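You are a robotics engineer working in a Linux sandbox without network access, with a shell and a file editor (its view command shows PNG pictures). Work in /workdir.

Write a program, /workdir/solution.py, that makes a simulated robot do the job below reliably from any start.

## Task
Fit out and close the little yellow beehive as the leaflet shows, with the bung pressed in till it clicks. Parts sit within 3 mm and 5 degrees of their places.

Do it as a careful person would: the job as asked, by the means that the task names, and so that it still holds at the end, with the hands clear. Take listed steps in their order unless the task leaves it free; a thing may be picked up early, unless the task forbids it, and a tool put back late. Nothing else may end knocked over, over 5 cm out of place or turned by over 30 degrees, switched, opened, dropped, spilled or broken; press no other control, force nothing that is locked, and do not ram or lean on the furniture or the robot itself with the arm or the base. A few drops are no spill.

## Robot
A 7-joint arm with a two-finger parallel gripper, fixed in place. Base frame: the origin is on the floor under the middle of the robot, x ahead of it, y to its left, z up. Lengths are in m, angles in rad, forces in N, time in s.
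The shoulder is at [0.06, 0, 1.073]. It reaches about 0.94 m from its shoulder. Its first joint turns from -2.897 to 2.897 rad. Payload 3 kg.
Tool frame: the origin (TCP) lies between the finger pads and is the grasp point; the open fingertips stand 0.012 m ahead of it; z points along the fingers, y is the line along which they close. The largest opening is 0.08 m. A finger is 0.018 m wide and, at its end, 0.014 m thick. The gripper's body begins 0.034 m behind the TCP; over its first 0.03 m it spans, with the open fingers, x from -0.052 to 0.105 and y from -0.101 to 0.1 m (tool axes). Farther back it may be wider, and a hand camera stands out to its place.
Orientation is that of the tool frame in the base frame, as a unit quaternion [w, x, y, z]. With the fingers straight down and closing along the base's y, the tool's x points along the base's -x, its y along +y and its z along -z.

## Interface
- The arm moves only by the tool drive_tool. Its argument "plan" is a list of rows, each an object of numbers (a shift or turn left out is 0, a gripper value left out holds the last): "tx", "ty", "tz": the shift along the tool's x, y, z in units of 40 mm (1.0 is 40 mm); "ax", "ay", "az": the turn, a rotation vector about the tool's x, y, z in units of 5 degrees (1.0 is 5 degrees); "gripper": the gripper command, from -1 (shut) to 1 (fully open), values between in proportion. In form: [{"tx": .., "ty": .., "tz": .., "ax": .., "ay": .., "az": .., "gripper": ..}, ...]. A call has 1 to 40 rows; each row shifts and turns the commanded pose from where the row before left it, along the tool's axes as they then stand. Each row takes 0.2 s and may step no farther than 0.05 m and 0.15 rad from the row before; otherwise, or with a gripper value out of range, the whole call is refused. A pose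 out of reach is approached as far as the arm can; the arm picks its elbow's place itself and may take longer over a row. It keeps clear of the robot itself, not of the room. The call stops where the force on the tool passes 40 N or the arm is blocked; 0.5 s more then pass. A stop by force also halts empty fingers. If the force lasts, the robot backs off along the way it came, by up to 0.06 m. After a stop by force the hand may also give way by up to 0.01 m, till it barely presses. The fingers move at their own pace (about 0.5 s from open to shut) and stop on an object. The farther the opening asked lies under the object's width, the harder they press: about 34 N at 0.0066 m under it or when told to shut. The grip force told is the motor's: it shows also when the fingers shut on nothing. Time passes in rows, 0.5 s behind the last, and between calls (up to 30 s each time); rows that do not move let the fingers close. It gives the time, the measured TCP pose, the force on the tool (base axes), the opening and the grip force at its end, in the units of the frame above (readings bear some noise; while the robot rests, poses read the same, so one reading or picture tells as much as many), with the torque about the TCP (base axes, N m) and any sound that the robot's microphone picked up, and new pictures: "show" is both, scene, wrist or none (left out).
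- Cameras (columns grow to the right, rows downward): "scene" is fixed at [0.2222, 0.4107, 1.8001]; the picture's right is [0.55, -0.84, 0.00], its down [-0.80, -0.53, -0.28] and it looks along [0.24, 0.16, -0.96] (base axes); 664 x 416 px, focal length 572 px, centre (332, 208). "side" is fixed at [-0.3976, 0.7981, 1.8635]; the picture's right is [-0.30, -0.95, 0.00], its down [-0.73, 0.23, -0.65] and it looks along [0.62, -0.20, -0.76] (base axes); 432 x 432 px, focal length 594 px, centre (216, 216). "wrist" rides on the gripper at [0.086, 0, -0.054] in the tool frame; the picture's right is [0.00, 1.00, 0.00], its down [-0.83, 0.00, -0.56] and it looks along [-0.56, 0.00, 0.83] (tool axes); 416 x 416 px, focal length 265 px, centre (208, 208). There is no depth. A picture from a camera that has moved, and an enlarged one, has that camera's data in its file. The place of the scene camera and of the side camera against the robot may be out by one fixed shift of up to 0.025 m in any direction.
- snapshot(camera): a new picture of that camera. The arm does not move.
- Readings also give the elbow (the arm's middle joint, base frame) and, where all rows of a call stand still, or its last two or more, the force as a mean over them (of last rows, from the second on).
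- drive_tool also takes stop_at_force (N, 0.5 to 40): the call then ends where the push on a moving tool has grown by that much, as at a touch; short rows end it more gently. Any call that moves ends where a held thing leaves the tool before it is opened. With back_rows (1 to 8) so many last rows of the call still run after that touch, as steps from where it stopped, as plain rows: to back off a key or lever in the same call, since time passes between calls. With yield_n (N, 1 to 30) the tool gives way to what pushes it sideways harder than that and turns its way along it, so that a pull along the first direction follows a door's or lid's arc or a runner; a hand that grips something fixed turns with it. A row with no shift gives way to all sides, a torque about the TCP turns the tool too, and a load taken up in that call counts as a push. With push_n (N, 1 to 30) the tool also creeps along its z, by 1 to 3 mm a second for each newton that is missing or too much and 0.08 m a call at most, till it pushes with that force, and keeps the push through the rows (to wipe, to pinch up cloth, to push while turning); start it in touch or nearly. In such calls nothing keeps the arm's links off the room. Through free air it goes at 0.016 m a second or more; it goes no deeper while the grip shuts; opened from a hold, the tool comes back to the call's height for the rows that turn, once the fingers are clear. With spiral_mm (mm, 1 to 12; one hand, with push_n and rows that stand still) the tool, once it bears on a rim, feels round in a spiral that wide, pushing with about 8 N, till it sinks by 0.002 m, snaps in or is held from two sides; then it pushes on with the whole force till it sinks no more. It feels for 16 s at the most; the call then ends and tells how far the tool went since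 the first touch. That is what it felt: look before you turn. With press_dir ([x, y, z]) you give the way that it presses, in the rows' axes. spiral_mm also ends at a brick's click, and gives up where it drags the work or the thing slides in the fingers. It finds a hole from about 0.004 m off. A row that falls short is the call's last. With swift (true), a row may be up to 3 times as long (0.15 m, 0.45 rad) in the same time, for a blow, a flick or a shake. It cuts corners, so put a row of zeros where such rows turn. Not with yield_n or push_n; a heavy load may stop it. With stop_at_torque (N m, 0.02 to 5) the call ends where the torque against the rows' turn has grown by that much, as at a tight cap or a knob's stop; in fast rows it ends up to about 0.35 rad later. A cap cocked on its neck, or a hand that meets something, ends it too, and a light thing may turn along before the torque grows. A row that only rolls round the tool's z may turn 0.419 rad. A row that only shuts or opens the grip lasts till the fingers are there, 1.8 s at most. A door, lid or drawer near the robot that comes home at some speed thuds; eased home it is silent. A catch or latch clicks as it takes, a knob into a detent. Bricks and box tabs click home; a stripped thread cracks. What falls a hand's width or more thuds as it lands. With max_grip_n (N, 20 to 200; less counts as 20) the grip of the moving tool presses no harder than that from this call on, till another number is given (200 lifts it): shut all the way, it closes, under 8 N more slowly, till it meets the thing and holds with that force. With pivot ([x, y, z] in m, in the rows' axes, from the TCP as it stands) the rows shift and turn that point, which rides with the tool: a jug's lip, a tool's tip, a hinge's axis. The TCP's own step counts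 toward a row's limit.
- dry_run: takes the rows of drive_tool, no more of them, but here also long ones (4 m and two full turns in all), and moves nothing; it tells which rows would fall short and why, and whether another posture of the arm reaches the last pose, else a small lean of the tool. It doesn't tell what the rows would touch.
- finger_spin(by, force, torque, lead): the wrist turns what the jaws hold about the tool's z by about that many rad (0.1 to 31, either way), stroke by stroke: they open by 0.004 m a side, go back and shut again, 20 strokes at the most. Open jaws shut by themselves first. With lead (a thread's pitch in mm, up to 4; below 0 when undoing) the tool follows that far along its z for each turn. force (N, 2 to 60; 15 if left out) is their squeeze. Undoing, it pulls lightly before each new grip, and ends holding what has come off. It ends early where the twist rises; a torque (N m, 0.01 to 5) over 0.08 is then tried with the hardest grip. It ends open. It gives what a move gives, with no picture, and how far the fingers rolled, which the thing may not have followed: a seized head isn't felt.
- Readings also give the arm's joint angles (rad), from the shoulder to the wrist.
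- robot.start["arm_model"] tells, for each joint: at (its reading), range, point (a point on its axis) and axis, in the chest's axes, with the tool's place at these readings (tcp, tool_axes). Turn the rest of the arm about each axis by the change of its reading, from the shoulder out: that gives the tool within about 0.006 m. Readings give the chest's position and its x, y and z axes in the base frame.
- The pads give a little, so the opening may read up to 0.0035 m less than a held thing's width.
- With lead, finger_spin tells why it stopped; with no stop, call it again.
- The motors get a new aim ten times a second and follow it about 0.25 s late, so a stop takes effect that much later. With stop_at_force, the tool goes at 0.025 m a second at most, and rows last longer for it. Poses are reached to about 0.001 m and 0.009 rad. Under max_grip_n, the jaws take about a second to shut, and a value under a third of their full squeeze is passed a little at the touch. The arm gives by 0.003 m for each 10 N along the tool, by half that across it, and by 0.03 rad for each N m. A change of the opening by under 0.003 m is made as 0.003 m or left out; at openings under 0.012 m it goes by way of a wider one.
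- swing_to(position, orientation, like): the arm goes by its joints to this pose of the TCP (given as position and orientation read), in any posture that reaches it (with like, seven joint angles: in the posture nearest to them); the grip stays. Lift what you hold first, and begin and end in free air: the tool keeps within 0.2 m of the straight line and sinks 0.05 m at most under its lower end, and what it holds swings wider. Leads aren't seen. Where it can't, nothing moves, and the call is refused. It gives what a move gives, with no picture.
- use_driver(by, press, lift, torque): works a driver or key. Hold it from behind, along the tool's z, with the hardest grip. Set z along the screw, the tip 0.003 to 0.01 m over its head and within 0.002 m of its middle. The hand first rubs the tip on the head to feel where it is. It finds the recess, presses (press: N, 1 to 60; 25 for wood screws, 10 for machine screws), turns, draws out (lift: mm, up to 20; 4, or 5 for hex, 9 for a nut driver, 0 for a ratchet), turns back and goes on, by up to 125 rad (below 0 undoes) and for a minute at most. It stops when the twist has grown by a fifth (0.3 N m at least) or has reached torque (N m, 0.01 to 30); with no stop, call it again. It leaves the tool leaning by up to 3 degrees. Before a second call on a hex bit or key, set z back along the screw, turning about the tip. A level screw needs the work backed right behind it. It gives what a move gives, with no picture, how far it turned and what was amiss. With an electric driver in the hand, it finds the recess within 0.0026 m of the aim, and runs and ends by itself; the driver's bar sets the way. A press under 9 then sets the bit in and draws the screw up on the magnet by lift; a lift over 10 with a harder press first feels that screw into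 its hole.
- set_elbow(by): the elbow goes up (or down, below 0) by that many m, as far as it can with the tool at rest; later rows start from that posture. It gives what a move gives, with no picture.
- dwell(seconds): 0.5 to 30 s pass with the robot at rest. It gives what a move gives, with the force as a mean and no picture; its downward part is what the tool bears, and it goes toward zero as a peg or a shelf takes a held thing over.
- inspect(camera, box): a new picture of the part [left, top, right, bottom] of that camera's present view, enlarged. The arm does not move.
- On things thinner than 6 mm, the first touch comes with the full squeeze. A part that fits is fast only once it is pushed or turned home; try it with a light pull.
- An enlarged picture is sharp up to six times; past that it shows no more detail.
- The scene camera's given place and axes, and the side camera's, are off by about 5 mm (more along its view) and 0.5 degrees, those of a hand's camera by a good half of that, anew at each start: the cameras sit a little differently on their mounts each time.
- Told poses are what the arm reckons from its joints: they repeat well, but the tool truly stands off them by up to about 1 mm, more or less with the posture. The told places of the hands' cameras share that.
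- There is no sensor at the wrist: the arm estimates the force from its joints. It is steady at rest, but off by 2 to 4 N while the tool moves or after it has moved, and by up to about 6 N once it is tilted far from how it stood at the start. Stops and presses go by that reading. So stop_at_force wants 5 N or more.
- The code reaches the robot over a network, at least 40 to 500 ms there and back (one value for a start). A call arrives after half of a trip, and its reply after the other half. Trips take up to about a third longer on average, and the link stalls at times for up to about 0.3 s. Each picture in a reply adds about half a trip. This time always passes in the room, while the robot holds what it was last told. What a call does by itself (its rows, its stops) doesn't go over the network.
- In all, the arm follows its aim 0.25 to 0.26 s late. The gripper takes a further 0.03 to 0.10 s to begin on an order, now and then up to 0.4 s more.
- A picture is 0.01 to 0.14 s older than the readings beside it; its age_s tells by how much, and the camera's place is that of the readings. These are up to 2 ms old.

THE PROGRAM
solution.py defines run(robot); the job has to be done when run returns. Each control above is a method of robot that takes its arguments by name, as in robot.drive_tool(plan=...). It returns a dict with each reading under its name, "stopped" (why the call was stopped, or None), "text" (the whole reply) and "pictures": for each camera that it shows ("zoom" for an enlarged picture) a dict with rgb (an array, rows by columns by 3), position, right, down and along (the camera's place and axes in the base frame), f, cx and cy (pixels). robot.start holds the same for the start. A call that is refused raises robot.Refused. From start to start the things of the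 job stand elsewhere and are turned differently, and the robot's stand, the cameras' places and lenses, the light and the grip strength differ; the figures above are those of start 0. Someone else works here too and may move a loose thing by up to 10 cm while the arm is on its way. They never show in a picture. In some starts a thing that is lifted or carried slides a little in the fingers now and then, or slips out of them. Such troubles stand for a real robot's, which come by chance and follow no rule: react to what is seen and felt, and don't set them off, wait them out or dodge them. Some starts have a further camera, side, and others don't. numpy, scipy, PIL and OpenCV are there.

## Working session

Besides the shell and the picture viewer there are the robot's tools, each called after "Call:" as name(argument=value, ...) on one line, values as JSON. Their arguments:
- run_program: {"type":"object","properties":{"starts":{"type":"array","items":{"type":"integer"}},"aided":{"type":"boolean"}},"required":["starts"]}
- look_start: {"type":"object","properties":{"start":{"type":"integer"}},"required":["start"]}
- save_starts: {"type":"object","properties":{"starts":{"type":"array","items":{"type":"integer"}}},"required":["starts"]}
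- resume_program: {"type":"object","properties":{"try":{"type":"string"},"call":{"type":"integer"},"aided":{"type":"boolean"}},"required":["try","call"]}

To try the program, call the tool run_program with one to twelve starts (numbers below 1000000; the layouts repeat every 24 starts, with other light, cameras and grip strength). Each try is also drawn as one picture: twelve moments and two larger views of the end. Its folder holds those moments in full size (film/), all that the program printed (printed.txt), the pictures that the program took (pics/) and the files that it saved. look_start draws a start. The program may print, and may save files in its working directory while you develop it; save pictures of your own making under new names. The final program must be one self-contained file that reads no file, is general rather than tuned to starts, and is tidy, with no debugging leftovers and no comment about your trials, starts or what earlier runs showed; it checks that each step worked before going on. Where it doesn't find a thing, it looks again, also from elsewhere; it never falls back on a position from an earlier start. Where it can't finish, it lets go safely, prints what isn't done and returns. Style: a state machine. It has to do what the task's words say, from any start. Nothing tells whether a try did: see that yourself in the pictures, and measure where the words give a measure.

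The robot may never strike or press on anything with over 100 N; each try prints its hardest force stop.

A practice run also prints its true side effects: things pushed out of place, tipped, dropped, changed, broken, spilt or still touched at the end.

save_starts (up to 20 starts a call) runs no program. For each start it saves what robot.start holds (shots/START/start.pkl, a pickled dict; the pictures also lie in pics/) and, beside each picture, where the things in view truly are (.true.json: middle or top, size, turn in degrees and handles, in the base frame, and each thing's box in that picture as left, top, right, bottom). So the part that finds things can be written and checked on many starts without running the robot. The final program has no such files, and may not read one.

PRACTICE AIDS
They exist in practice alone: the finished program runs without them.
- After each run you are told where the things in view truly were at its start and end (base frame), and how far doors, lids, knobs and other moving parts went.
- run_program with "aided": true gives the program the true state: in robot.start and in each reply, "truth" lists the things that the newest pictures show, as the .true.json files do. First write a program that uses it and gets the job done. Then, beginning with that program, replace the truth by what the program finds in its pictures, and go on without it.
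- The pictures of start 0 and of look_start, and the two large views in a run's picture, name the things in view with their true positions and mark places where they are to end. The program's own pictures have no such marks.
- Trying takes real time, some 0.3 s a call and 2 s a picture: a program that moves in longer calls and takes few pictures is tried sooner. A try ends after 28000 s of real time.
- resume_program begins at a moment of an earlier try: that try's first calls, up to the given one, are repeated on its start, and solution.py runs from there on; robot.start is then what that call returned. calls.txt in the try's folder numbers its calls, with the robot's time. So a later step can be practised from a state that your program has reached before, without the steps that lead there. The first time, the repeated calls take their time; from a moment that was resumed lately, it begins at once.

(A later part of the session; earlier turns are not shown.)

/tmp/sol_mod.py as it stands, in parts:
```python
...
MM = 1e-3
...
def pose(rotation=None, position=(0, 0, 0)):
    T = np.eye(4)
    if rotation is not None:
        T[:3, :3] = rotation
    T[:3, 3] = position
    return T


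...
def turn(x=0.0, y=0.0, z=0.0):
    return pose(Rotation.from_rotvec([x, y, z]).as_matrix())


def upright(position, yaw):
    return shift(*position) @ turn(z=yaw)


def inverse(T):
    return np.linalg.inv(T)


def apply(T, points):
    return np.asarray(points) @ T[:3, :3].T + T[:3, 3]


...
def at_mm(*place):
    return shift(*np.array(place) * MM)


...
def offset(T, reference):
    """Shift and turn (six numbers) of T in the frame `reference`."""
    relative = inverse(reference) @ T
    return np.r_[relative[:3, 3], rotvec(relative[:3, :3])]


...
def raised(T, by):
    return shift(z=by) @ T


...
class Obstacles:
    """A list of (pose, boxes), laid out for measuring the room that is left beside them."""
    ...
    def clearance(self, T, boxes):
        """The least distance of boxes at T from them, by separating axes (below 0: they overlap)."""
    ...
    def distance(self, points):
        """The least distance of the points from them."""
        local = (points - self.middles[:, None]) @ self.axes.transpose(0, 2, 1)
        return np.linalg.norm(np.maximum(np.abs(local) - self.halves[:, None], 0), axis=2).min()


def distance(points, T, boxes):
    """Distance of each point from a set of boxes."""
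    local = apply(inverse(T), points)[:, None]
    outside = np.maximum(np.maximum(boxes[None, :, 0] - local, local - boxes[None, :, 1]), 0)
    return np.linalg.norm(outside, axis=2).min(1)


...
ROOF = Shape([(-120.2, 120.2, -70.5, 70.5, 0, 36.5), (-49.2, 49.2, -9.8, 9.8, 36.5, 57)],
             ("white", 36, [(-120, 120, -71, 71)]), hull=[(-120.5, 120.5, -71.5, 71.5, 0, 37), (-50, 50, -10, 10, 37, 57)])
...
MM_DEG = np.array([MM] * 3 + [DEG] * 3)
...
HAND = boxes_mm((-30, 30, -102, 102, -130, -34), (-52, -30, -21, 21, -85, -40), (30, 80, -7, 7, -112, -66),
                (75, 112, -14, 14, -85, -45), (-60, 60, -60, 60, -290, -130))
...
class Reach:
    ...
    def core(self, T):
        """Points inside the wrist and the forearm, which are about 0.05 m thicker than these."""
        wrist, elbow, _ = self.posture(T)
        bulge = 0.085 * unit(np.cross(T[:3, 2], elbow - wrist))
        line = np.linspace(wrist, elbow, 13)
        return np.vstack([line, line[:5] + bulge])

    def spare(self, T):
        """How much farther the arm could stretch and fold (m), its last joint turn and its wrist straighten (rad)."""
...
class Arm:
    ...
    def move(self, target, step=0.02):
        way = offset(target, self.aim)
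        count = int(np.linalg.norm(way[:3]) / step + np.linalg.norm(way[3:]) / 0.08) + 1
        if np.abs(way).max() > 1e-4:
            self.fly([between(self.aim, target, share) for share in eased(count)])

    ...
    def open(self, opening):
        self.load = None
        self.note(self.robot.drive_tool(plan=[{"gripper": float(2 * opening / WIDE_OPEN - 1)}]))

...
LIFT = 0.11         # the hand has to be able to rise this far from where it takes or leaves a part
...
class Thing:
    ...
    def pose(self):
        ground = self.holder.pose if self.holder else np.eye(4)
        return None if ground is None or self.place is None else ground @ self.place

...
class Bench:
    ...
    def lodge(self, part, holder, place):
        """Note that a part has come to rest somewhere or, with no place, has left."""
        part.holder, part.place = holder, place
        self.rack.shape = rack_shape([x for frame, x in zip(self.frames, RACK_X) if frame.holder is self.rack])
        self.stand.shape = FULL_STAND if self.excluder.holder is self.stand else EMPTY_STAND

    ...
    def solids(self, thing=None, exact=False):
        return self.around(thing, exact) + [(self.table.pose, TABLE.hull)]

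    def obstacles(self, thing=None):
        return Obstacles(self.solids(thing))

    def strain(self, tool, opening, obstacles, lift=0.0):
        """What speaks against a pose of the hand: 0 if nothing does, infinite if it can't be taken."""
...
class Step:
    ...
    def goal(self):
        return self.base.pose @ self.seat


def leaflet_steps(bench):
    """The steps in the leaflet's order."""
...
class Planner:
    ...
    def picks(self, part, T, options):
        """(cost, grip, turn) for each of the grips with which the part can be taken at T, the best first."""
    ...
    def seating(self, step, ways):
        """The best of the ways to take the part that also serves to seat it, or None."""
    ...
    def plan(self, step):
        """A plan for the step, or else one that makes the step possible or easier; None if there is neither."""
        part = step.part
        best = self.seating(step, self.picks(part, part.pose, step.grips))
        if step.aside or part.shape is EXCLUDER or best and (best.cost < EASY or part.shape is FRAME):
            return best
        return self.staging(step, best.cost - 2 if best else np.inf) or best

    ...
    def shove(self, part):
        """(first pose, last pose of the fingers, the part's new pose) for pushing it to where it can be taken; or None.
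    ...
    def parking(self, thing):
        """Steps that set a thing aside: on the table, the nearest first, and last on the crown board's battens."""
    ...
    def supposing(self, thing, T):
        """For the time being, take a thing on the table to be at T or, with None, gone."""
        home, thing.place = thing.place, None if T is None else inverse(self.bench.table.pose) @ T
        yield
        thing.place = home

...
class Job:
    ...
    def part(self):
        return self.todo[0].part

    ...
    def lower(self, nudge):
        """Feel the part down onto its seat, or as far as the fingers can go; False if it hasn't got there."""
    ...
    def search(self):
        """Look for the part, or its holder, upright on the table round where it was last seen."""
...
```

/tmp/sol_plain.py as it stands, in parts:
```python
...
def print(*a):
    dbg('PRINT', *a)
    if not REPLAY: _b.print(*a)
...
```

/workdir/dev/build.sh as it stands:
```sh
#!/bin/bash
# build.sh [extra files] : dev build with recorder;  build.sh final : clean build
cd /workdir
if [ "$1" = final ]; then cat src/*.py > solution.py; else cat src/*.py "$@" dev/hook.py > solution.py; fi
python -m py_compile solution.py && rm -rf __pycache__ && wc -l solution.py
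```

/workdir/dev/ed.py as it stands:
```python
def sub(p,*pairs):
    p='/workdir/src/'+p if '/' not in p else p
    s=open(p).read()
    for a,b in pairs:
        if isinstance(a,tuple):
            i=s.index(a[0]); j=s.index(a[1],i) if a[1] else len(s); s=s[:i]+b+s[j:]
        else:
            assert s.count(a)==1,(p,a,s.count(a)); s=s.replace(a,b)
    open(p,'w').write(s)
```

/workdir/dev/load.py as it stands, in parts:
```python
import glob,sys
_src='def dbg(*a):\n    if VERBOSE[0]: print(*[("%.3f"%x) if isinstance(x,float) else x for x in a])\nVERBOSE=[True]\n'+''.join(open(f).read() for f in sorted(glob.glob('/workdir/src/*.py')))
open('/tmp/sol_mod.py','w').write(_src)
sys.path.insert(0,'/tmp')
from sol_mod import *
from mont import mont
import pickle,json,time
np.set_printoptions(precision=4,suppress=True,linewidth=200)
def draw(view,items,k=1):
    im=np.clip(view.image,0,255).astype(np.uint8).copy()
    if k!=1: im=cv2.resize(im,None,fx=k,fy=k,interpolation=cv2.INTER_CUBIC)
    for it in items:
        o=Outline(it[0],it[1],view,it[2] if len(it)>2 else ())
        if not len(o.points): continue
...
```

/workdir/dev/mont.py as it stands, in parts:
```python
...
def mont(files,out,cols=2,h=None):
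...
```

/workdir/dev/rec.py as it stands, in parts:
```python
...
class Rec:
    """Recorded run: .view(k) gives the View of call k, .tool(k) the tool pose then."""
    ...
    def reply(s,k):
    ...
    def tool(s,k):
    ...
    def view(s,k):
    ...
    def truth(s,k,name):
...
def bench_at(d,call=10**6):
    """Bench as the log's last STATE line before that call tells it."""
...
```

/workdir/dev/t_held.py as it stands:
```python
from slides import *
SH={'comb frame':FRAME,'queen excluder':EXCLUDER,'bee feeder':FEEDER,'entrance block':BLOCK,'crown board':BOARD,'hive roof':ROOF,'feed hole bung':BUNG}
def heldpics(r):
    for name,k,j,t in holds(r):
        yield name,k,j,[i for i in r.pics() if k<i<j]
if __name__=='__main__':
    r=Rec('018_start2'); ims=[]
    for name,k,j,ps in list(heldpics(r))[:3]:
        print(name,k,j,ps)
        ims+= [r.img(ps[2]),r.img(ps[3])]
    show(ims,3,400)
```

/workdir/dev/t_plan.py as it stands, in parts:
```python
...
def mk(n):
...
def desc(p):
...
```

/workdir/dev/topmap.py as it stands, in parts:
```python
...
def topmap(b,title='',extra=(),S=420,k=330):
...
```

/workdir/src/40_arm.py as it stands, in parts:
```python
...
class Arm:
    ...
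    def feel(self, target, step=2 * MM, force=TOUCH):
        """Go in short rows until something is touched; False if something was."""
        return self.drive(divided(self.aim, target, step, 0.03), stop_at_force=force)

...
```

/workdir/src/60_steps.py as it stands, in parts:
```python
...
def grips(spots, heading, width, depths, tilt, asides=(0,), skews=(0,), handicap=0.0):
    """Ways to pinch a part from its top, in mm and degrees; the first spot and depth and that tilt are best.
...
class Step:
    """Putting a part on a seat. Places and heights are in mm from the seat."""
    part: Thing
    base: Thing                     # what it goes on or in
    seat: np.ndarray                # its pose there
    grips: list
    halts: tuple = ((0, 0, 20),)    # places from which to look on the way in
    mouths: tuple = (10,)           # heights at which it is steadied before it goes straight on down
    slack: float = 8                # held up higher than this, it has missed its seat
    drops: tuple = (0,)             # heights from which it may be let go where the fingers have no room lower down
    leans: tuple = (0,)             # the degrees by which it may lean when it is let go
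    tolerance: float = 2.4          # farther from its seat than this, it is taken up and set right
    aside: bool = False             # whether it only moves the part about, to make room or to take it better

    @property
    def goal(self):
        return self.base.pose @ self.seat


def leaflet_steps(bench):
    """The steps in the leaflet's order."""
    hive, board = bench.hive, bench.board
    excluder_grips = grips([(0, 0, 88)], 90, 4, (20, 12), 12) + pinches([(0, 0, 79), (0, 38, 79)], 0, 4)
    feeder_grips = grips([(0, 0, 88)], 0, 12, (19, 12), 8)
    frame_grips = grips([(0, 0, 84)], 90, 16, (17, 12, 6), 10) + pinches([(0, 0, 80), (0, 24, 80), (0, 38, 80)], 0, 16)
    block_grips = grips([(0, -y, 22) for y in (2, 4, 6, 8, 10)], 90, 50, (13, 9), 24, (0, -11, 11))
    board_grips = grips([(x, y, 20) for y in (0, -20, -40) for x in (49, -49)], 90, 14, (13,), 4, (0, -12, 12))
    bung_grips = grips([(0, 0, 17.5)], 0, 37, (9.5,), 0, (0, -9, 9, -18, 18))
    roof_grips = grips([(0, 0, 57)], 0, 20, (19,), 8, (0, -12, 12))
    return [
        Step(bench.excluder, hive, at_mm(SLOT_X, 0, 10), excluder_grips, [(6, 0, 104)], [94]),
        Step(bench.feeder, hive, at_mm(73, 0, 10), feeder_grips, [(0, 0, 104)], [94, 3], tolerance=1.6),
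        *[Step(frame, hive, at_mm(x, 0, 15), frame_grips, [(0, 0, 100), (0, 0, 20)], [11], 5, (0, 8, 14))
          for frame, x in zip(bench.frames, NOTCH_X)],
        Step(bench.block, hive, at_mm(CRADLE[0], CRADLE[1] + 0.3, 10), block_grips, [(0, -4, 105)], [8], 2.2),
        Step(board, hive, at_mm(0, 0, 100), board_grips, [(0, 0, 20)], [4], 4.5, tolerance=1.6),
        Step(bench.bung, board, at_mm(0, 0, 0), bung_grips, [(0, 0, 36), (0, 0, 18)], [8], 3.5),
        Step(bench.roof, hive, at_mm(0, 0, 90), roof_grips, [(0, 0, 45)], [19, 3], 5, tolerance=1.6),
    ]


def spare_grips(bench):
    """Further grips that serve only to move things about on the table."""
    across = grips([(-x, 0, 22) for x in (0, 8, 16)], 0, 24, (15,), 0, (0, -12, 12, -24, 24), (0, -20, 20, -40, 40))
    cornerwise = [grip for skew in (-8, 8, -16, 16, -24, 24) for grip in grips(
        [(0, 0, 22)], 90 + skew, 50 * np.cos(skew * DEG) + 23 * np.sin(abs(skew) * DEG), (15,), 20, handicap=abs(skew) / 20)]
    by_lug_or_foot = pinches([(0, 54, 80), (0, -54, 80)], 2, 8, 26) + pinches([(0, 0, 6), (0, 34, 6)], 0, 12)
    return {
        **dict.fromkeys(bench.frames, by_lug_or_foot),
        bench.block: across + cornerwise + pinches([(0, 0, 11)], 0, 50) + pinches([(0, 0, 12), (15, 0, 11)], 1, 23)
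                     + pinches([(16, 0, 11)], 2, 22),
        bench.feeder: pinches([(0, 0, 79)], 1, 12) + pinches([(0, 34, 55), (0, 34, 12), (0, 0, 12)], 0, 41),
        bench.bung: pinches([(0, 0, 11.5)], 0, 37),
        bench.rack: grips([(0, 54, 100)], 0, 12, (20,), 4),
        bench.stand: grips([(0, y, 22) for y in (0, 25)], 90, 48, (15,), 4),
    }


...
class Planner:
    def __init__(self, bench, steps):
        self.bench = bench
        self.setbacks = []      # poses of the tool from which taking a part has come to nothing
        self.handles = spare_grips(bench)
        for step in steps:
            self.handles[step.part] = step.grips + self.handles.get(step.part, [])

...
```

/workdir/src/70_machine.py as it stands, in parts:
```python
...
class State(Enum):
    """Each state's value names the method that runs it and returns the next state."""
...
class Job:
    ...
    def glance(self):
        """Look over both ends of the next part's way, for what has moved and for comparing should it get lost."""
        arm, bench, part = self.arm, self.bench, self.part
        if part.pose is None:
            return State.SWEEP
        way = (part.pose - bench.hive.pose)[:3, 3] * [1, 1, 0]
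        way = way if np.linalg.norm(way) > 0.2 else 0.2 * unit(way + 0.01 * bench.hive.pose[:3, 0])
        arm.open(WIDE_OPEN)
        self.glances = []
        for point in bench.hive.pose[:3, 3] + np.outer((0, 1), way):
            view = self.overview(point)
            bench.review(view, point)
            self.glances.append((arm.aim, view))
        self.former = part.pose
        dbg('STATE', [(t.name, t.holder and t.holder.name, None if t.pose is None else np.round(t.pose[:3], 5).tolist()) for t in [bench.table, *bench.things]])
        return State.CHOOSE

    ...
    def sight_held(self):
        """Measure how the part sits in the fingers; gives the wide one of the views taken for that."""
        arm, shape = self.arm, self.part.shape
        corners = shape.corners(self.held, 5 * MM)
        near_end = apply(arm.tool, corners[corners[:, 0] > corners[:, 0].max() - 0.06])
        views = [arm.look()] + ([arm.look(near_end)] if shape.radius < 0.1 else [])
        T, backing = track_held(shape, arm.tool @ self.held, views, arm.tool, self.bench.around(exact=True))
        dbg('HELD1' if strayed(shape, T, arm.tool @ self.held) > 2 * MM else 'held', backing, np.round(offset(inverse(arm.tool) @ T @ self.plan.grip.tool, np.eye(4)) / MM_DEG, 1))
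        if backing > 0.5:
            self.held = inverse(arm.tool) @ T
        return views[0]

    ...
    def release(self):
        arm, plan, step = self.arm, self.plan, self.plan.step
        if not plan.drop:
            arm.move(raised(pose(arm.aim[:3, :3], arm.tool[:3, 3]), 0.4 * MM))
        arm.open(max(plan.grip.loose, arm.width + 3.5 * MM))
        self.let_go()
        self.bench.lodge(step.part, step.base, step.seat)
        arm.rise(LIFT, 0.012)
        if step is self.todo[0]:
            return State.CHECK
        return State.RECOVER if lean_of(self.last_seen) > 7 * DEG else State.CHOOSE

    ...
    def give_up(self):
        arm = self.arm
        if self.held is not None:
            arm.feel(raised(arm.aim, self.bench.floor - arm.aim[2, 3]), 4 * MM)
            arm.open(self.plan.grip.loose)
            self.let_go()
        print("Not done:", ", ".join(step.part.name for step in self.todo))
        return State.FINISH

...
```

```bash
cd /workdir/dev; cat topmap.py | head -30; cat > t_x.py <<'E'
from t_plan import *
b=mk(30); steps=leaflet_steps(b); P=Planner(b,steps)
for st in steps[:6]: b.lodge(st.part,st.base,st.seat)
for t in [*b.loose,b.leaflet]: print(t.name,np.round(offset(t.pose,b.hive.pose)/MM_DEG)[[0,1,5]])
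print('shoulder',np.round(apply(inverse(b.hive.pose),b.arm.reach.shoulder)/MM))
st=steps[6]
w=P.picks(st.part,st.part.pose,st.grips); print(len(w),w[:1] and w[0][0])
w=P.picks(st.part,st.part.pose,P.handles[st.part]); print(len(w),w[:1] and w[0][0])
s=P.shove(st.part); print(s and np.round(offset(s[2],b.hive.pose)/MM_DEG))
E
python t_x.py; ./lg 019_start30 | grep -A3 "CHOOSE entrance" | head
```

```text
from t_plan import *
def topmap(b,title='',extra=(),S=420,k=330):
    im=np.full((S,S,3),255,np.uint8); H=inverse(b.hive.pose)
    def px(p): q=apply(H,p); return np.int32(np.c_[S/2+q[:,0]*k,S*.42-q[:,1]*k])
    for t in b.things:
        if t.pose is None: continue
        for box in t.shape.hull:
            c=apply(t.pose,list(itertools.product(*box.T))); cv2.polylines(im,[cv2.convexHull(px(c))],True,(200,0,0) if t is b.block else (0,0,0),1)
    sh=b.arm.reach.shoulder; cv2.circle(im,px(sh[None])[0].tolist(),6,(0,0,255),-1); cv2.line(im,px(sh[None])[0].tolist(),px(b.block.pose[None,:3,3])[0].tolist(),(150,150,255),1)
    for pts,col in extra: cv2.polylines(im,[px(pts)],True,col,1)
    cv2.putText(im,title,(5,15),0,.5,(0,0,0)); return im
if __name__=='__main__':
    ims=[]
    for n in sorted(RUNS,key=lambda n:n%24):
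        b=mk(n); ims.append(topmap(b,'%d block %.0f'%(n%24,1000*np.linalg.norm((b.block.pose[:3,3]-b.arm.reach.shoulder)[:2]))))
    mont(ims,'/tmp/a.png',4)
frame holder [239.  58.  -1.]
roof [-248. -106.   -3.]
crown board [-293.   58.    3.]
excluder holder [ 197. -105.  -24.]
feeder [73.  0.  0.]
entrance block [ 291.  211. -172.]
bung [ 284. -159.  116.]
leaflet [  9. 142.   0.]
shoulder [ 192. -602.  333.]
0 []
0 []
None
[285] == CHOOSE entrance block
[285] == GIVE_UP entrance block
[285] PRINT Not done: entrance block, crown board, bung, roof
[285] == FINISH entrance block
```

```bash
cd /workdir/dev; cat >> t_x.py <<'E'
with P.supposing(b.rack,None):
    w=P.picks(st.part,st.part.pose,P.handles[st.part]); print('no rack',len(w),[(round(c,1),round(g.width*1000)) for c,g,s in w[:8]])
    p=P.plan(st); print(p and desc(p))
    for c,g,s in w[:3]:
        T=st.part.pose@s@g.entry; print(np.round(b.arm.reach.spare(T),3),np.round(T[:3,2],2),Obstacles(b.solids(st.part)).clearance(T,HAND),Obstacles(b.solids(st.part)).distance(b.arm.reach.core(T)))
for c,g,s in w[:3]:
        T=st.part.pose@s@g.entry; print(Obstacles(b.solids(st.part)).clearance(T,HAND),Obstacles(b.solids(st.part)).distance(b.arm.reach.core(T)))
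ways=P.picks(b.rack,b.rack.pose,P.handles[b.rack]); print('rack ways',len(ways),ways and ways[0][0])
print([np.round(offset(a.goal,b.hive.pose)[:3]/MM) for a in P.parking(b.rack)])
from topmap import topmap
show=lambda im:mont([im],'/tmp/a.png',1)
show(topmap(b,S=640,k=500))
E
python t_x.py | tail -n +10
```

```text
0 []
0 []
None
no rack 27 [(np.float64(3.3), 55), (np.float64(3.7), 55), (np.float64(4.7), 55), (np.float64(4.8), 54), (np.float64(5.6), 24), (np.float64(5.8), 24), (np.float64(5.8), 24), (np.float64(6.0), 24)]
bloc 48 TO w54 [225.  50.] y89 lean0/0(5.3)
[0.051 0.428 0.432 0.225] [ 0.17  0.72 -0.67] 0.00983956403513249 0.15530533292664678
[0.049 0.431 0.319 0.307] [ 0.16  0.68 -0.72] 0.013733707064644413 0.1593768621971255
[0.046 0.435 0.211 0.389] [ 0.14  0.63 -0.77] 0.01059264192081924 0.15868364216881864
-0.05574727651087789 0.05799265742038422
-0.04947518744813331 0.06285707014871655
-0.04327244756352851 0.06857758102180099
rack ways 14 0.3247751785348406
[array([214.,  58.,   0.]), array([239.,  33.,   0.]), array([264.,  58.,   0.]), array([214.,  33.,   0.]), array([264.,  33.,   0.]), array([-293.,   58.,   20.])]
```

View /tmp/a.png

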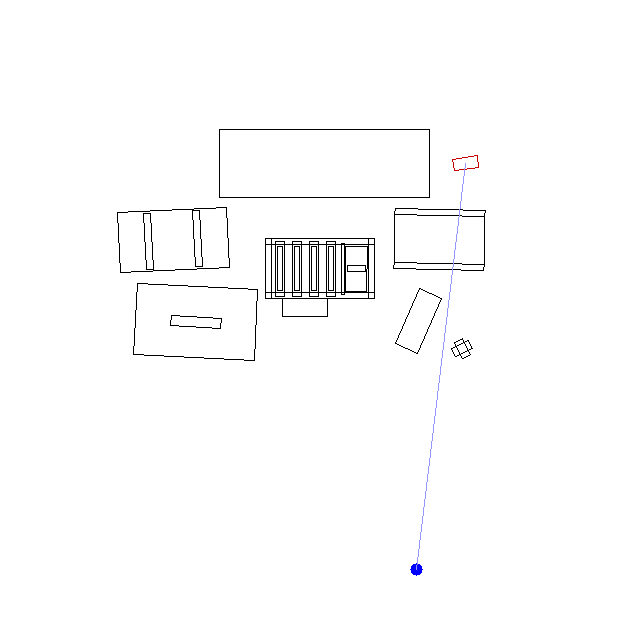

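```bash
cd /workdir/dev; cat > t_x.py <<'E'
from t_plan import *
b=mk(30); steps=leaflet_steps(b); P=Planner(b,steps)
for st in steps[:6]: b.lodge(st.part,st.base,st.seat)
st=steps[6]
ways=P.picks(b.rack,b.rack.pose,P.handles[b.rack])
a=P.parking(b.rack)[-1]; print(P.seating(a,ways))
ob=b.obstacles(b.rack)
for c,g,s in ways:
    T=a.goal@s@g.tool; print(round(c,1),np.round(offset(T,b.hive.pose)[:3]/MM),np.round(T[:3,2],2),np.round(b.arm.reach.spare(T),2),np.round(b.arm.reach.spare(raised(T,LIFT)),2),round(ob.clearance(T,HAND),3),round(ob.distance(b.arm.reach.core(T)),3),b.strain(T,g.loose,ob,LIFT))
E
python t_x.py
```

```text
None
0.3 [-294.    4.  113.] [-0.05  0.05 -1.  ] [ 0.03  0.47 -0.16  1.2 ] [ 0.03  0.47 -0.17  1.38] 0.087 0.245 inf
0.4 [-294.    4.  112.] [ 0.  0. -1.] [ 0.02  0.48 -0.19  1.29] [ 0.02  0.48 -0.19  1.48] 0.089 0.255 inf
0.4 [-294.    4.  113.] [-0.1   0.1  -0.99] [ 0.04  0.46 -0.12  1.11] [ 0.04  0.46 -0.14  1.3 ] 0.086 0.236 inf
0.4 [-293.    4.  114.] [-0.14  0.15 -0.98] [ 0.05  0.45 -0.08  1.03] [ 0.05  0.45 -0.11  1.21] 0.084 0.227 inf
0.4 [-295.    4.  113.] [ 0.05 -0.05 -1.  ] [ 0.01  0.49 -0.21  1.38] [ 0.01  0.49 -0.2   1.58] 0.089 0.262 inf
0.6 [-293.    4.  114.] [-0.19  0.2  -0.96] [ 0.06  0.44 -0.03  0.95] [ 0.05  0.44 -0.07  1.13] 0.081 0.218 inf
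0.7 [-295.    4.  113.] [ 0.1  -0.1  -0.99] [ 0.    0.5  -0.23  1.49] [-0.    0.5  -0.21  1.72] 0.089 0.262 inf
0.7 [-292.    4.  114.] [-0.24  0.25 -0.94] [0.07 0.44 0.03 0.88] [ 0.06  0.44 -0.02  1.05] 0.079 0.21 inf
1.0 [-292.    4.  115.] [-0.28  0.29 -0.91] [0.07 0.43 0.09 0.8 ] [0.07 0.43 0.03 0.97] 0.076 0.202 inf
1.2 [-296.    4.  114.] [ 0.14 -0.15 -0.98] [-0.01  0.51 -0.23  1.67] [-0.01  0.51 -0.2   1.85] 0.089 0.262 inf
1.6 [-290.  112.  114.] [-0.24  0.25 -0.94] [-0.02  0.52  2.59  1.31] [-0.03  0.52  2.62  1.46] 0.037 0.2 inf
1.7 [-292.    4.  115.] [-0.33  0.34 -0.88] [0.08 0.42 0.16 0.73] [0.08 0.42 0.08 0.89] 0.074 0.195 inf
2.2 [-296.    4.  114.] [ 0.19 -0.2  -0.96] [-0.02  0.52 -0.23  1.75] [-0.02  0.52 -0.21  1.9 ] 0.089 0.259 inf
2.6 [-290.  112.  115.] [-0.28  0.29 -0.91] [-0.02  0.52  2.56  1.26] [-0.02  0.52  2.6   1.41] 0.031 0.193 inf
```

```bash
cd /workdir/dev; cat > /tmp/e.py <<'E'
from ed import sub
sub('60_steps.py',('''grips([(0, 54, 100)], 0, 12, (20,), 4)''','''grips([(0, 54, 100), (0, -54, 100)], 0, 12, (20,), 4)'''))
E
PYTHONPATH=.:$PYTHONPATH python /tmp/e.py; python t_plan.py 5 30; cat > t_x.py <<'E'
from t_held import *
for d in ('033_start2','033_start39','033_start38','032_start37'):
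    r=Rec(d)
    for name,k,j,ps in heldpics(r):
        if 'roof' not in name: continue
        out=[]
        for i in (k,ps[0],ps[-1]):
            t=r.truth(i,name)[0]; out.append(np.round(apply(inverse(r.tool(i)),t['centre'])/MM,1))
        print(d,k,ps,*out,[l for l in r.txt.split('\n') if l[1:4] in map(str,ps) and ('held' in l.lower() or 'adjust' in l or 'follow' in l)])
r=Rec('033_start39'); b=bench_at('033_start39',545); t=r.truth(545,'hive roof')[0]
T=upright((*t['centre'][:2],t['foot_top_z'][0]),np.radians(t['yaw'])); v=r.view(545)
r2=Rec('033_start2'); t=r2.truth(463,'hive roof')[0];T2=upright((*t['centre'][:2],t['foot_top_z'][0]),np.radians(t['yaw']))
show([draw(v,[(ROOF,T)],2),draw(r2.view(463),[(ROOF,T2)],2)],2,700)
E
python t_x.py
```

```text
5 CLEAR by 514 hold -8 TO w12 [-0.  0.] y4 lean0/0(0.8)|bloc 44 TO w55 [225.  50.] y89 lean0/0(5.3)|bloc 24(2.4)|boar 12 a11 s0(2.0)|bung 0(0.4)|roof 8(0.4) 17.1
30 CLEAR by 532 hold -8 TO w12 [-0.  0.] y-3 lean0/0(0.7)|bloc 48 TO w54 [225.  50.] y89 lean0/0(5.3)|bloc 28(2.0)|boar 12(0.2)|bung 0(0.4)|roof 8(0.5) 16.8
033_start2 458 [463] [-2.1 -0.3 21.9] [-2.2 -0.5 21.8] [-2.2 -0.5 21.8] ['[463] HELD1 0.672 [-1.8 -0.  -1.3 -0.  -0.   0. ]']
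033_start2 505 [508] [-4.3 -0.3 21.6] [-4.2  0.  22.3] [-4.2  0.  22.3] ['[508] held 0.781 [-0.9  0.  -0.9 -0.1 -0.1  0. ]']
033_start39 539 [545] [-3.2  0.5 21.3] [-3.2 -0.2 22. ] [-3.2 -0.2 22. ] ['[545] HELD1 0.509 [ 1.3  0.1 -2.   0.   0.6  0.1]']
033_start39 591 [594] [-2.4  0.4 22.6] [-2.1 -0.5 23.1] [-2.1 -0.5 23.1] ['[594] held 0.787 [ 0.2  0.1 -0.9  0.3 -0.1  0. ]']
033_start38 530 [536] [-3.2 -0.  21.7] [-3.4  0.2 22.5] [-3.4  0.2 22.5] ['[536] held 0.683 [ 0.   0.  -0.2  0.2 -0.  -0. ]']
032_start37 455 [460, 471, 474] [-1.8  0.1 21.7] [-2.2  0.1 22.1] [-2.6 -0.3 22.5] ['[460] held 0.554 [-0.1  0.1  0.1 -0.  -0.  -0. ]', '[471] HELD1 0.653 [ 1.1  0.  -1.  -0.2 -0.6 -0.1]', '[474] held 0.678 [ 1.2  0.1 -1.2 -0.2 -0.5 -0.1]']
```

View /tmp/a.png

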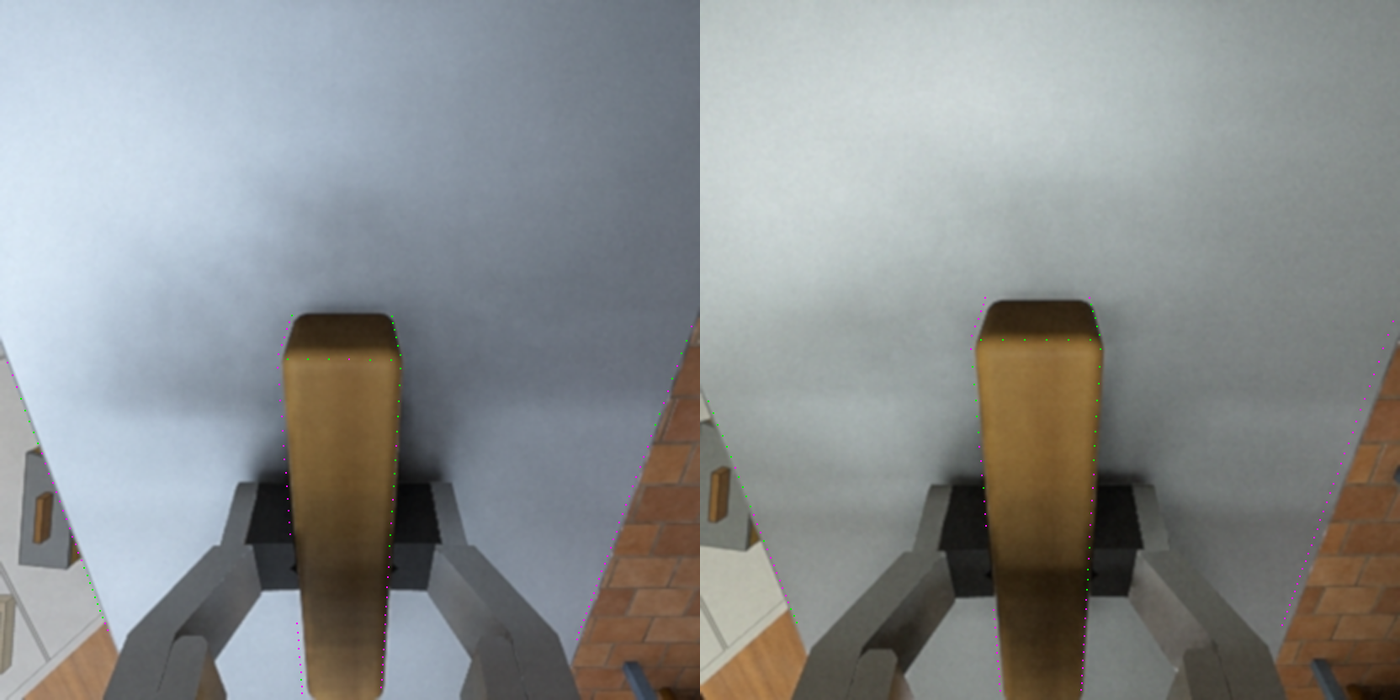

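```bash
cd /workdir/dev; cat > t_x.py <<'E'
from rec import *
from collections import defaultdict
S=defaultdict(list)
for d in glob.glob('/workdir/runs/03[23]*'):
    name=None
    for l in open(d+'/log.txt'):
        m=re.search(r'== \w+ (.*)',l)
        if m: name=m[1].rstrip(' 1234')
        m=re.search(r'(held|HELD1) (\S+)',l)
        if m: S[name].append(float(m[2]))
for k,v in S.items(): print(k,len(v),np.round(np.percentile(v,[5,25,50,90]),2))
def rel(r,k,name):
    h=r.truth(k,'mating hive body')[0]; t=r.truth(k,name)[0]; a=np.radians(h['yaw']); R=turn(z=a)[:3,:3]
    o=np.array([*h['centre'][:2],h['foot_top_z'][0]])+R@[0,.018,0]
    return tuple(np.round((t['centre']-o)@R*1000,1).tolist())
for d in ('033_start39','033_start2','032_start37','033_start38'):
    r=Rec(d); k0=int(re.search(r'\[(\d+)\] == RELEASE crown',r.txt)[1]); last=None; out=[]
    for k in range(k0-2,len(r.log)):
        x=rel(r,k,'crown board')
        if x!=last: out.append((k,x)); last=x
    print(d,out)
    print('   ',[l[:90] for l in r.txt.split('\n') if l and l[0]=='[' and 'CHECK crown board ' in l or 'pressed' in l or 'CHECK bung ' in l])
E
python t_x.py; ./rng 033_start39 470 520
```

```text
[472] == CHOOSE bung
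[472] plan 1.163 [ 0.8 0 21.1] tilt -8 entry [ 0 0. 0 0. 0 -0.] drop 0.000
[475] find excluder holder False 0.560
[477] follow bung 0.872 [-0.3 -0.1 0 0 0 0 ] seen 1.000
[479] follow bung 0.798 [ 0.5 0.7 0 0 0 0 ] seen 1.000
[487] shut 36.200 [ 0.23 -0.03 0.35 -0.06 0.04 -0.01] [-1. 1.8 -0.2]
[494] held 0.563 [-0.1 0 -0.4 0.2 0 0 ]
[494] follow crown board 1.000 [-0.4 -0.4 -0.2 0 0. 0 ] seen 0.676
[497] held 0.655 [-0.1 0.1 -0.5 0.1 -0.1 0 ]
[497] follow crown board 0.990 [-0.3 -0.1 0.1 0 0. -0.1] seen 0.560
[506] mouth True [ 0 -0.1 7.4 0 0.2 0.1]
[507] down False [0 -0.1 1.8 0 0.2 0 ] [0.5 0.8 1.1]
[507] == PRESS bung
[508] SOUND heard snap
[509] pressed 0.311 [-1.6 0.7 3.6] snap
[514] follow crown board 0.975 [-0.1 -1.7 -0.3 0 0 -0.1] seen 0.854
[514] CHECK bung 0.897 [ 0.1 0.5 0 0 0 0 ] rival 0.936 [ 0.2 2.5 -2.2 1.6 -0.6 0 ]
[516] follow crown board 0.990 [0.3 0.1 0.3 0 0. 0.1] seen 0.708
[516] CHECK bung 0.831 [-0.1 0.5 0.1 -0.1 -0.1 0 ] rival 0.907 [-0.1 -0.2 0.5 -1.4 -0.6 0 ]
[516] == GLANCE roof
Traceback (most recent call last):
  File "/workdir/dev/t_x.py", line 10, in <module>
    if m: S[name].append(float(m[2]))
                         ~~~~~^^^^^^
ValueError: could not convert string to float: 'thing'
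```

```bash
cd /workdir/dev; sed -i "s/(held|HELD1) (\\\\S+)/(held|HELD1) ([0-9.]+)/" t_x.py; python t_x.py
```

```text
queen excluder 15 [0.87 0.9  0.98 1.  ]
feeder 34 [0.19 0.3  0.41 0.89]
comb frame 44 [0.75 0.86 0.89 0.95]
entrance block 6 [0.69 0.79 0.91 0.95]
crown board 4 [0.86 0.9  0.92 0.94]
bung 8 [0.53 0.6  0.65 0.74]
roof 8 [0.52 0.63 0.68 0.78]
033_start39 [(459, (-0.0, 0.4, 114.0)), (461, (0.7, 1.1, 110.0)), (507, (0.7, -0.3, 110.0)), (508, (-0.0, 0.4, 110.0)), (510, (0.0, -1.0, 110.0)), (591, (-0.7, -1.7, 110.0))]
    ['[466] CHECK crown board 0.977 [ 0.4  1.  -0.1 -0.1 -0.1 -0.2] rival 0.979 [ 0.3  0.9 -0.3 ', '[509] pressed 0.311 [-1.6  0.7  3.6] snap', '[514] CHECK bung 0.897 [ 0.1  0.5  0.  -0.  -0.  -0. ] rival 0.936 [ 0.2  2.5 -2.2  1.6 -0', '[516] CHECK bung 0.831 [-0.1  0.5  0.1 -0.1 -0.1 -0. ] rival 0.907 [-0.1 -0.2  0.5 -1.4 -0']
033_start2 [(386, (0.7, -0.3, 114.0)), (388, (0.0, 0.4, 110.0)), (435, (0.7, -0.3, 110.0)), (506, (1.4, 0.4, 110.0))]
    ['[393] CHECK crown board 0.973 [-0.4 -0.1  0.1  0.  -0.  -0.4] rival 0.973 [-0.3 -0.1  0.2 ', '[434] pressed 1.020 [-0.7 -2.   6.2] snap', '[439] CHECK bung 0.895 [-0.3  0.5  0.  -0.  -0.   0. ] rival 0.943 [ 0.7 -0.6  2.  -0.8 -1']
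032_start37 [(378, (-0.0, 0.4, 113.0)), (379, (0.7, -0.3, 113.0)), (380, (0.7, -0.3, 110.0)), (429, (1.4, -1.0, 110.0)), (430, (0.7, -0.3, 110.0)), (432, (1.4, -1.0, 110.0)), (433, (2.1, -0.3, 110.0))]
    ['[385] CHECK crown board 0.964 [ 0.7 -0.5  0.2 -0.1  0.1  0.4] rival 0.966 [ 0.9 -0.5  0.7 ', '[431] pressed 0.367 [-0.2  0.1  3.9] snap', '[436] CHECK bung 0.987 [-0.6  0.1  0.  -0.  -0.   0. ] rival 0.974 [-0.1  0.   0.7 -0.3 -0']
033_start38 [(454, (-0.0, 0.4, 114.0)), (455, (0.7, -0.3, 114.0)), (456, (0.7, -0.3, 110.0))]
    ['[461] CHECK crown board 0.957 [ 0.6 -0.1 -0.   0.   0.   0.2] rival 0.957 [ 0.6 -0.2 -0.1 ', '[503] pressed 0.350 [ 0.  -0.4  0.4] snap', '[508] CHECK bung 0.635 [ 0.2 -0.2 -0.  -0.  -0.   0. ] rival 0.843 [ 1.2 -3.  -2.  -5.6 -0', '[510] CHECK bung 0.604 [ 0.3  0.2  0.1  0.  -0.   0. ] rival 0.655 [ 0.1 -0.1  0.9 -0.5 -0']
```

```bash
cd /workdir/dev; cat > t_x.py <<'E'
from rec import *
for d,ks in (('033_start39',range(504,513)),('032_start37',range(427,435)),('033_start2',range(430,438)),('033_start38',range(499,507))):
    r=Rec(d); H=turn(z=np.radians(r.truth(ks[0],'mating hive body')[0]['yaw']))[:3,:3]; p0=r.tool(ks[0])[:3,3]
    print(d)
    for k in ks:
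        c=r.log[k]; pl=c[1].get('plan',[{}]); print(' ',k,c[0],len(pl),pl[0].get('gripper',''),c[1].get('stop_at_force',''),'STOP' if c[2].get('stopped') else '',np.round((r.tool(k)[:3,3]-p0)@H/MM,1),np.round(r.reply(k)['force']@H,1))
E
python t_x.py
```

```text
033_start39
  504 drive_tool 1  6.5  [0. 0. 0.] [-2.8  0.1 -1.5]
  505 drive_tool 1  6.5  [1.5 0.2 0.8] [-2.3 -0.2 -0.8]
  506 drive_tool 1  6.5  [ 0.1  0.1 -0.1] [-1.6 -0.1 -1.2]
  507 drive_tool 10  6.5 STOP [ 0.1  0.1 -5.7] [-0.2  0.9  1.1]
  508 drive_tool 16  26 STOP [-0.1  0.5 -7.2] [-1.3 -1.   4.5]
  509 dwell 1    [-0.1  0.5 -7.2] [-1.6 -0.6  3.6]
  510 drive_tool 1    [-0.1 -0.6 -7.1] [-1.   1.   1.6]
  511 drive_tool 1 0.012499999999999956   [-0.3  0.3 -7.2] [-0.8  0.6  0.7]
  512 drive_tool 10    [  0.9  -0.5 102.4] [-2.3 -0.  -1.2]
032_start37
  427 drive_tool 1  6.5  [0. 0. 0.] [-2.3 -0.4  0.2]
  428 drive_tool 1  6.5  [ 0.5 -1.2  1.3] [-0.3  1.7 -1. ]
  429 drive_tool 11  6.5 STOP [ 0.1 -0.4 -5.6] [-0.4  0.7  0.6]
  430 drive_tool 16  26 STOP [-0.6 -0.6 -6.8] [-0.6 -0.3  4.1]
  431 dwell 1    [-0.6 -0.6 -6.8] [-0.2 -0.1  3.9]
  432 drive_tool 1    [ 0.4 -1.1 -6.9] [-0.8  0.4  0.8]
  433 drive_tool 1 0.012499999999999956   [ 0.6 -1.  -6.9] [-0.1  0.8 -0.2]
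  434 drive_tool 10    [  0.1  -0.8 103.7] [-0.3  1.4 -1.9]
033_start2
  430 drive_tool 1  6.5  [0. 0. 0.] [-0.2  1.9  3.2]
  431 drive_tool 1  6.5  [-0.2  0.9  0.2] [0.1 2.1 2.8]
  432 drive_tool 10  6.5 STOP [-0.5  1.2 -5.4] [0.4 0.4 2.4]
  433 drive_tool 17  26 STOP [-0.4  1.3 -6.7] [ 1.1 -2.1  6.5]
  434 dwell 1    [-0.4  1.3 -6.7] [ 0.9 -1.9  6.2]
  435 drive_tool 1    [-0.1  0.8 -7. ] [-0.1 -0.7  4. ]
  436 drive_tool 1 0.012499999999999956   [-0.1  0.8 -7.1] [-0.4  0.4  3.1]
  437 drive_tool 10    [ -0.5   1.5 103.1] [-1.2  2.8  0.5]
033_start38
  499 drive_tool 1  6.5  [0. 0. 0.] [1.1 0.5 1.9]
  500 drive_tool 1  6.5  [ 0.   0.  -1.2] [0.2 1.2 1.8]
  501 drive_tool 10  6.5 STOP [ 0.6 -0.1 -7.1] [0.9 0.4 3.1]
  502 drive_tool 16  26 STOP [-0.4 -0.2 -8.9] [-0.3  0.8  1.5]
  503 dwell 1    [-0.1 -0.2 -8.7] [-0.3  0.3  0.4]
  504 drive_tool 1    [-0.1 -0.1 -8.7] [-0.2  0.4  0.2]
  505 drive_tool 1 0.012499999999999956   [-0.1 -0.1 -8.7] [ 0.4  1.1 -0.4]
  506 drive_tool 10    [  0.5  -0.4 101.4] [ 0.4 -1.8 -0.4]
```

```bash
cd /workdir/dev; cat > /tmp/e.py <<'E'
from ed import sub
sub('70_machine.py',('''        if backing > 0.5:
            self.held = inverse(arm.tool) @ T
''','''        least = 3.5 * MM if shape is ROOF else 0    # the roof shows little more than its rounded handle
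        if backing > 0.5 and np.linalg.norm(offset(T, arm.tool @ self.held)[:3]) > least:
            self.held = inverse(arm.tool) @ T
'''),
('''        if not plan.drop:
            arm.move(raised(pose(arm.aim[:3, :3], arm.tool[:3, 3]), 0.4 * MM))
''',''),
('''for t in [bench.table, *bench.things]])
        return State.CHOOSE''','''for t in [bench.table, *bench.things]])
        return State.CHECK if self.todo[0].again and not self.visits[State.CHECK] else State.CHOOSE'''),
('''", ".join(step.part.name for step in self.todo)''','''", ".join(dict.fromkeys(step.part.name for step in self.todo))'''))
sub('60_steps.py',('''to make room or to take it better

''','''to make room or to take it better
    again: bool = False             # whether the part is already there, but may have been dragged off its seat

'''),
('''    return [
        Step(bench.excluder''','''    board_step = Step(board, hive, at_mm(0, 0, 100), board_grips, [(0, 0, 20)], [4], 4.5, tolerance=1.6)
    return [
        Step(bench.excluder'''),
('''        Step(board, hive, at_mm(0, 0, 100), board_grips, [(0, 0, 20)], [4], 4.5, tolerance=1.6),
''','''        board_step,
'''),
('''        Step(bench.roof, hive''','''        replace(board_step, tolerance=1.9, again=True),
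        Step(bench.roof, hive'''),
('''            self.handles[step.part] = step.grips + self.handles.get(step.part, [])''','''            if not step.again:
                self.handles[step.part] = step.grips + self.handles.get(step.part, [])'''))
E
PYTHONPATH=.:$PYTHONPATH python /tmp/e.py; ./build.sh
```

```text
2308 solution.py
```

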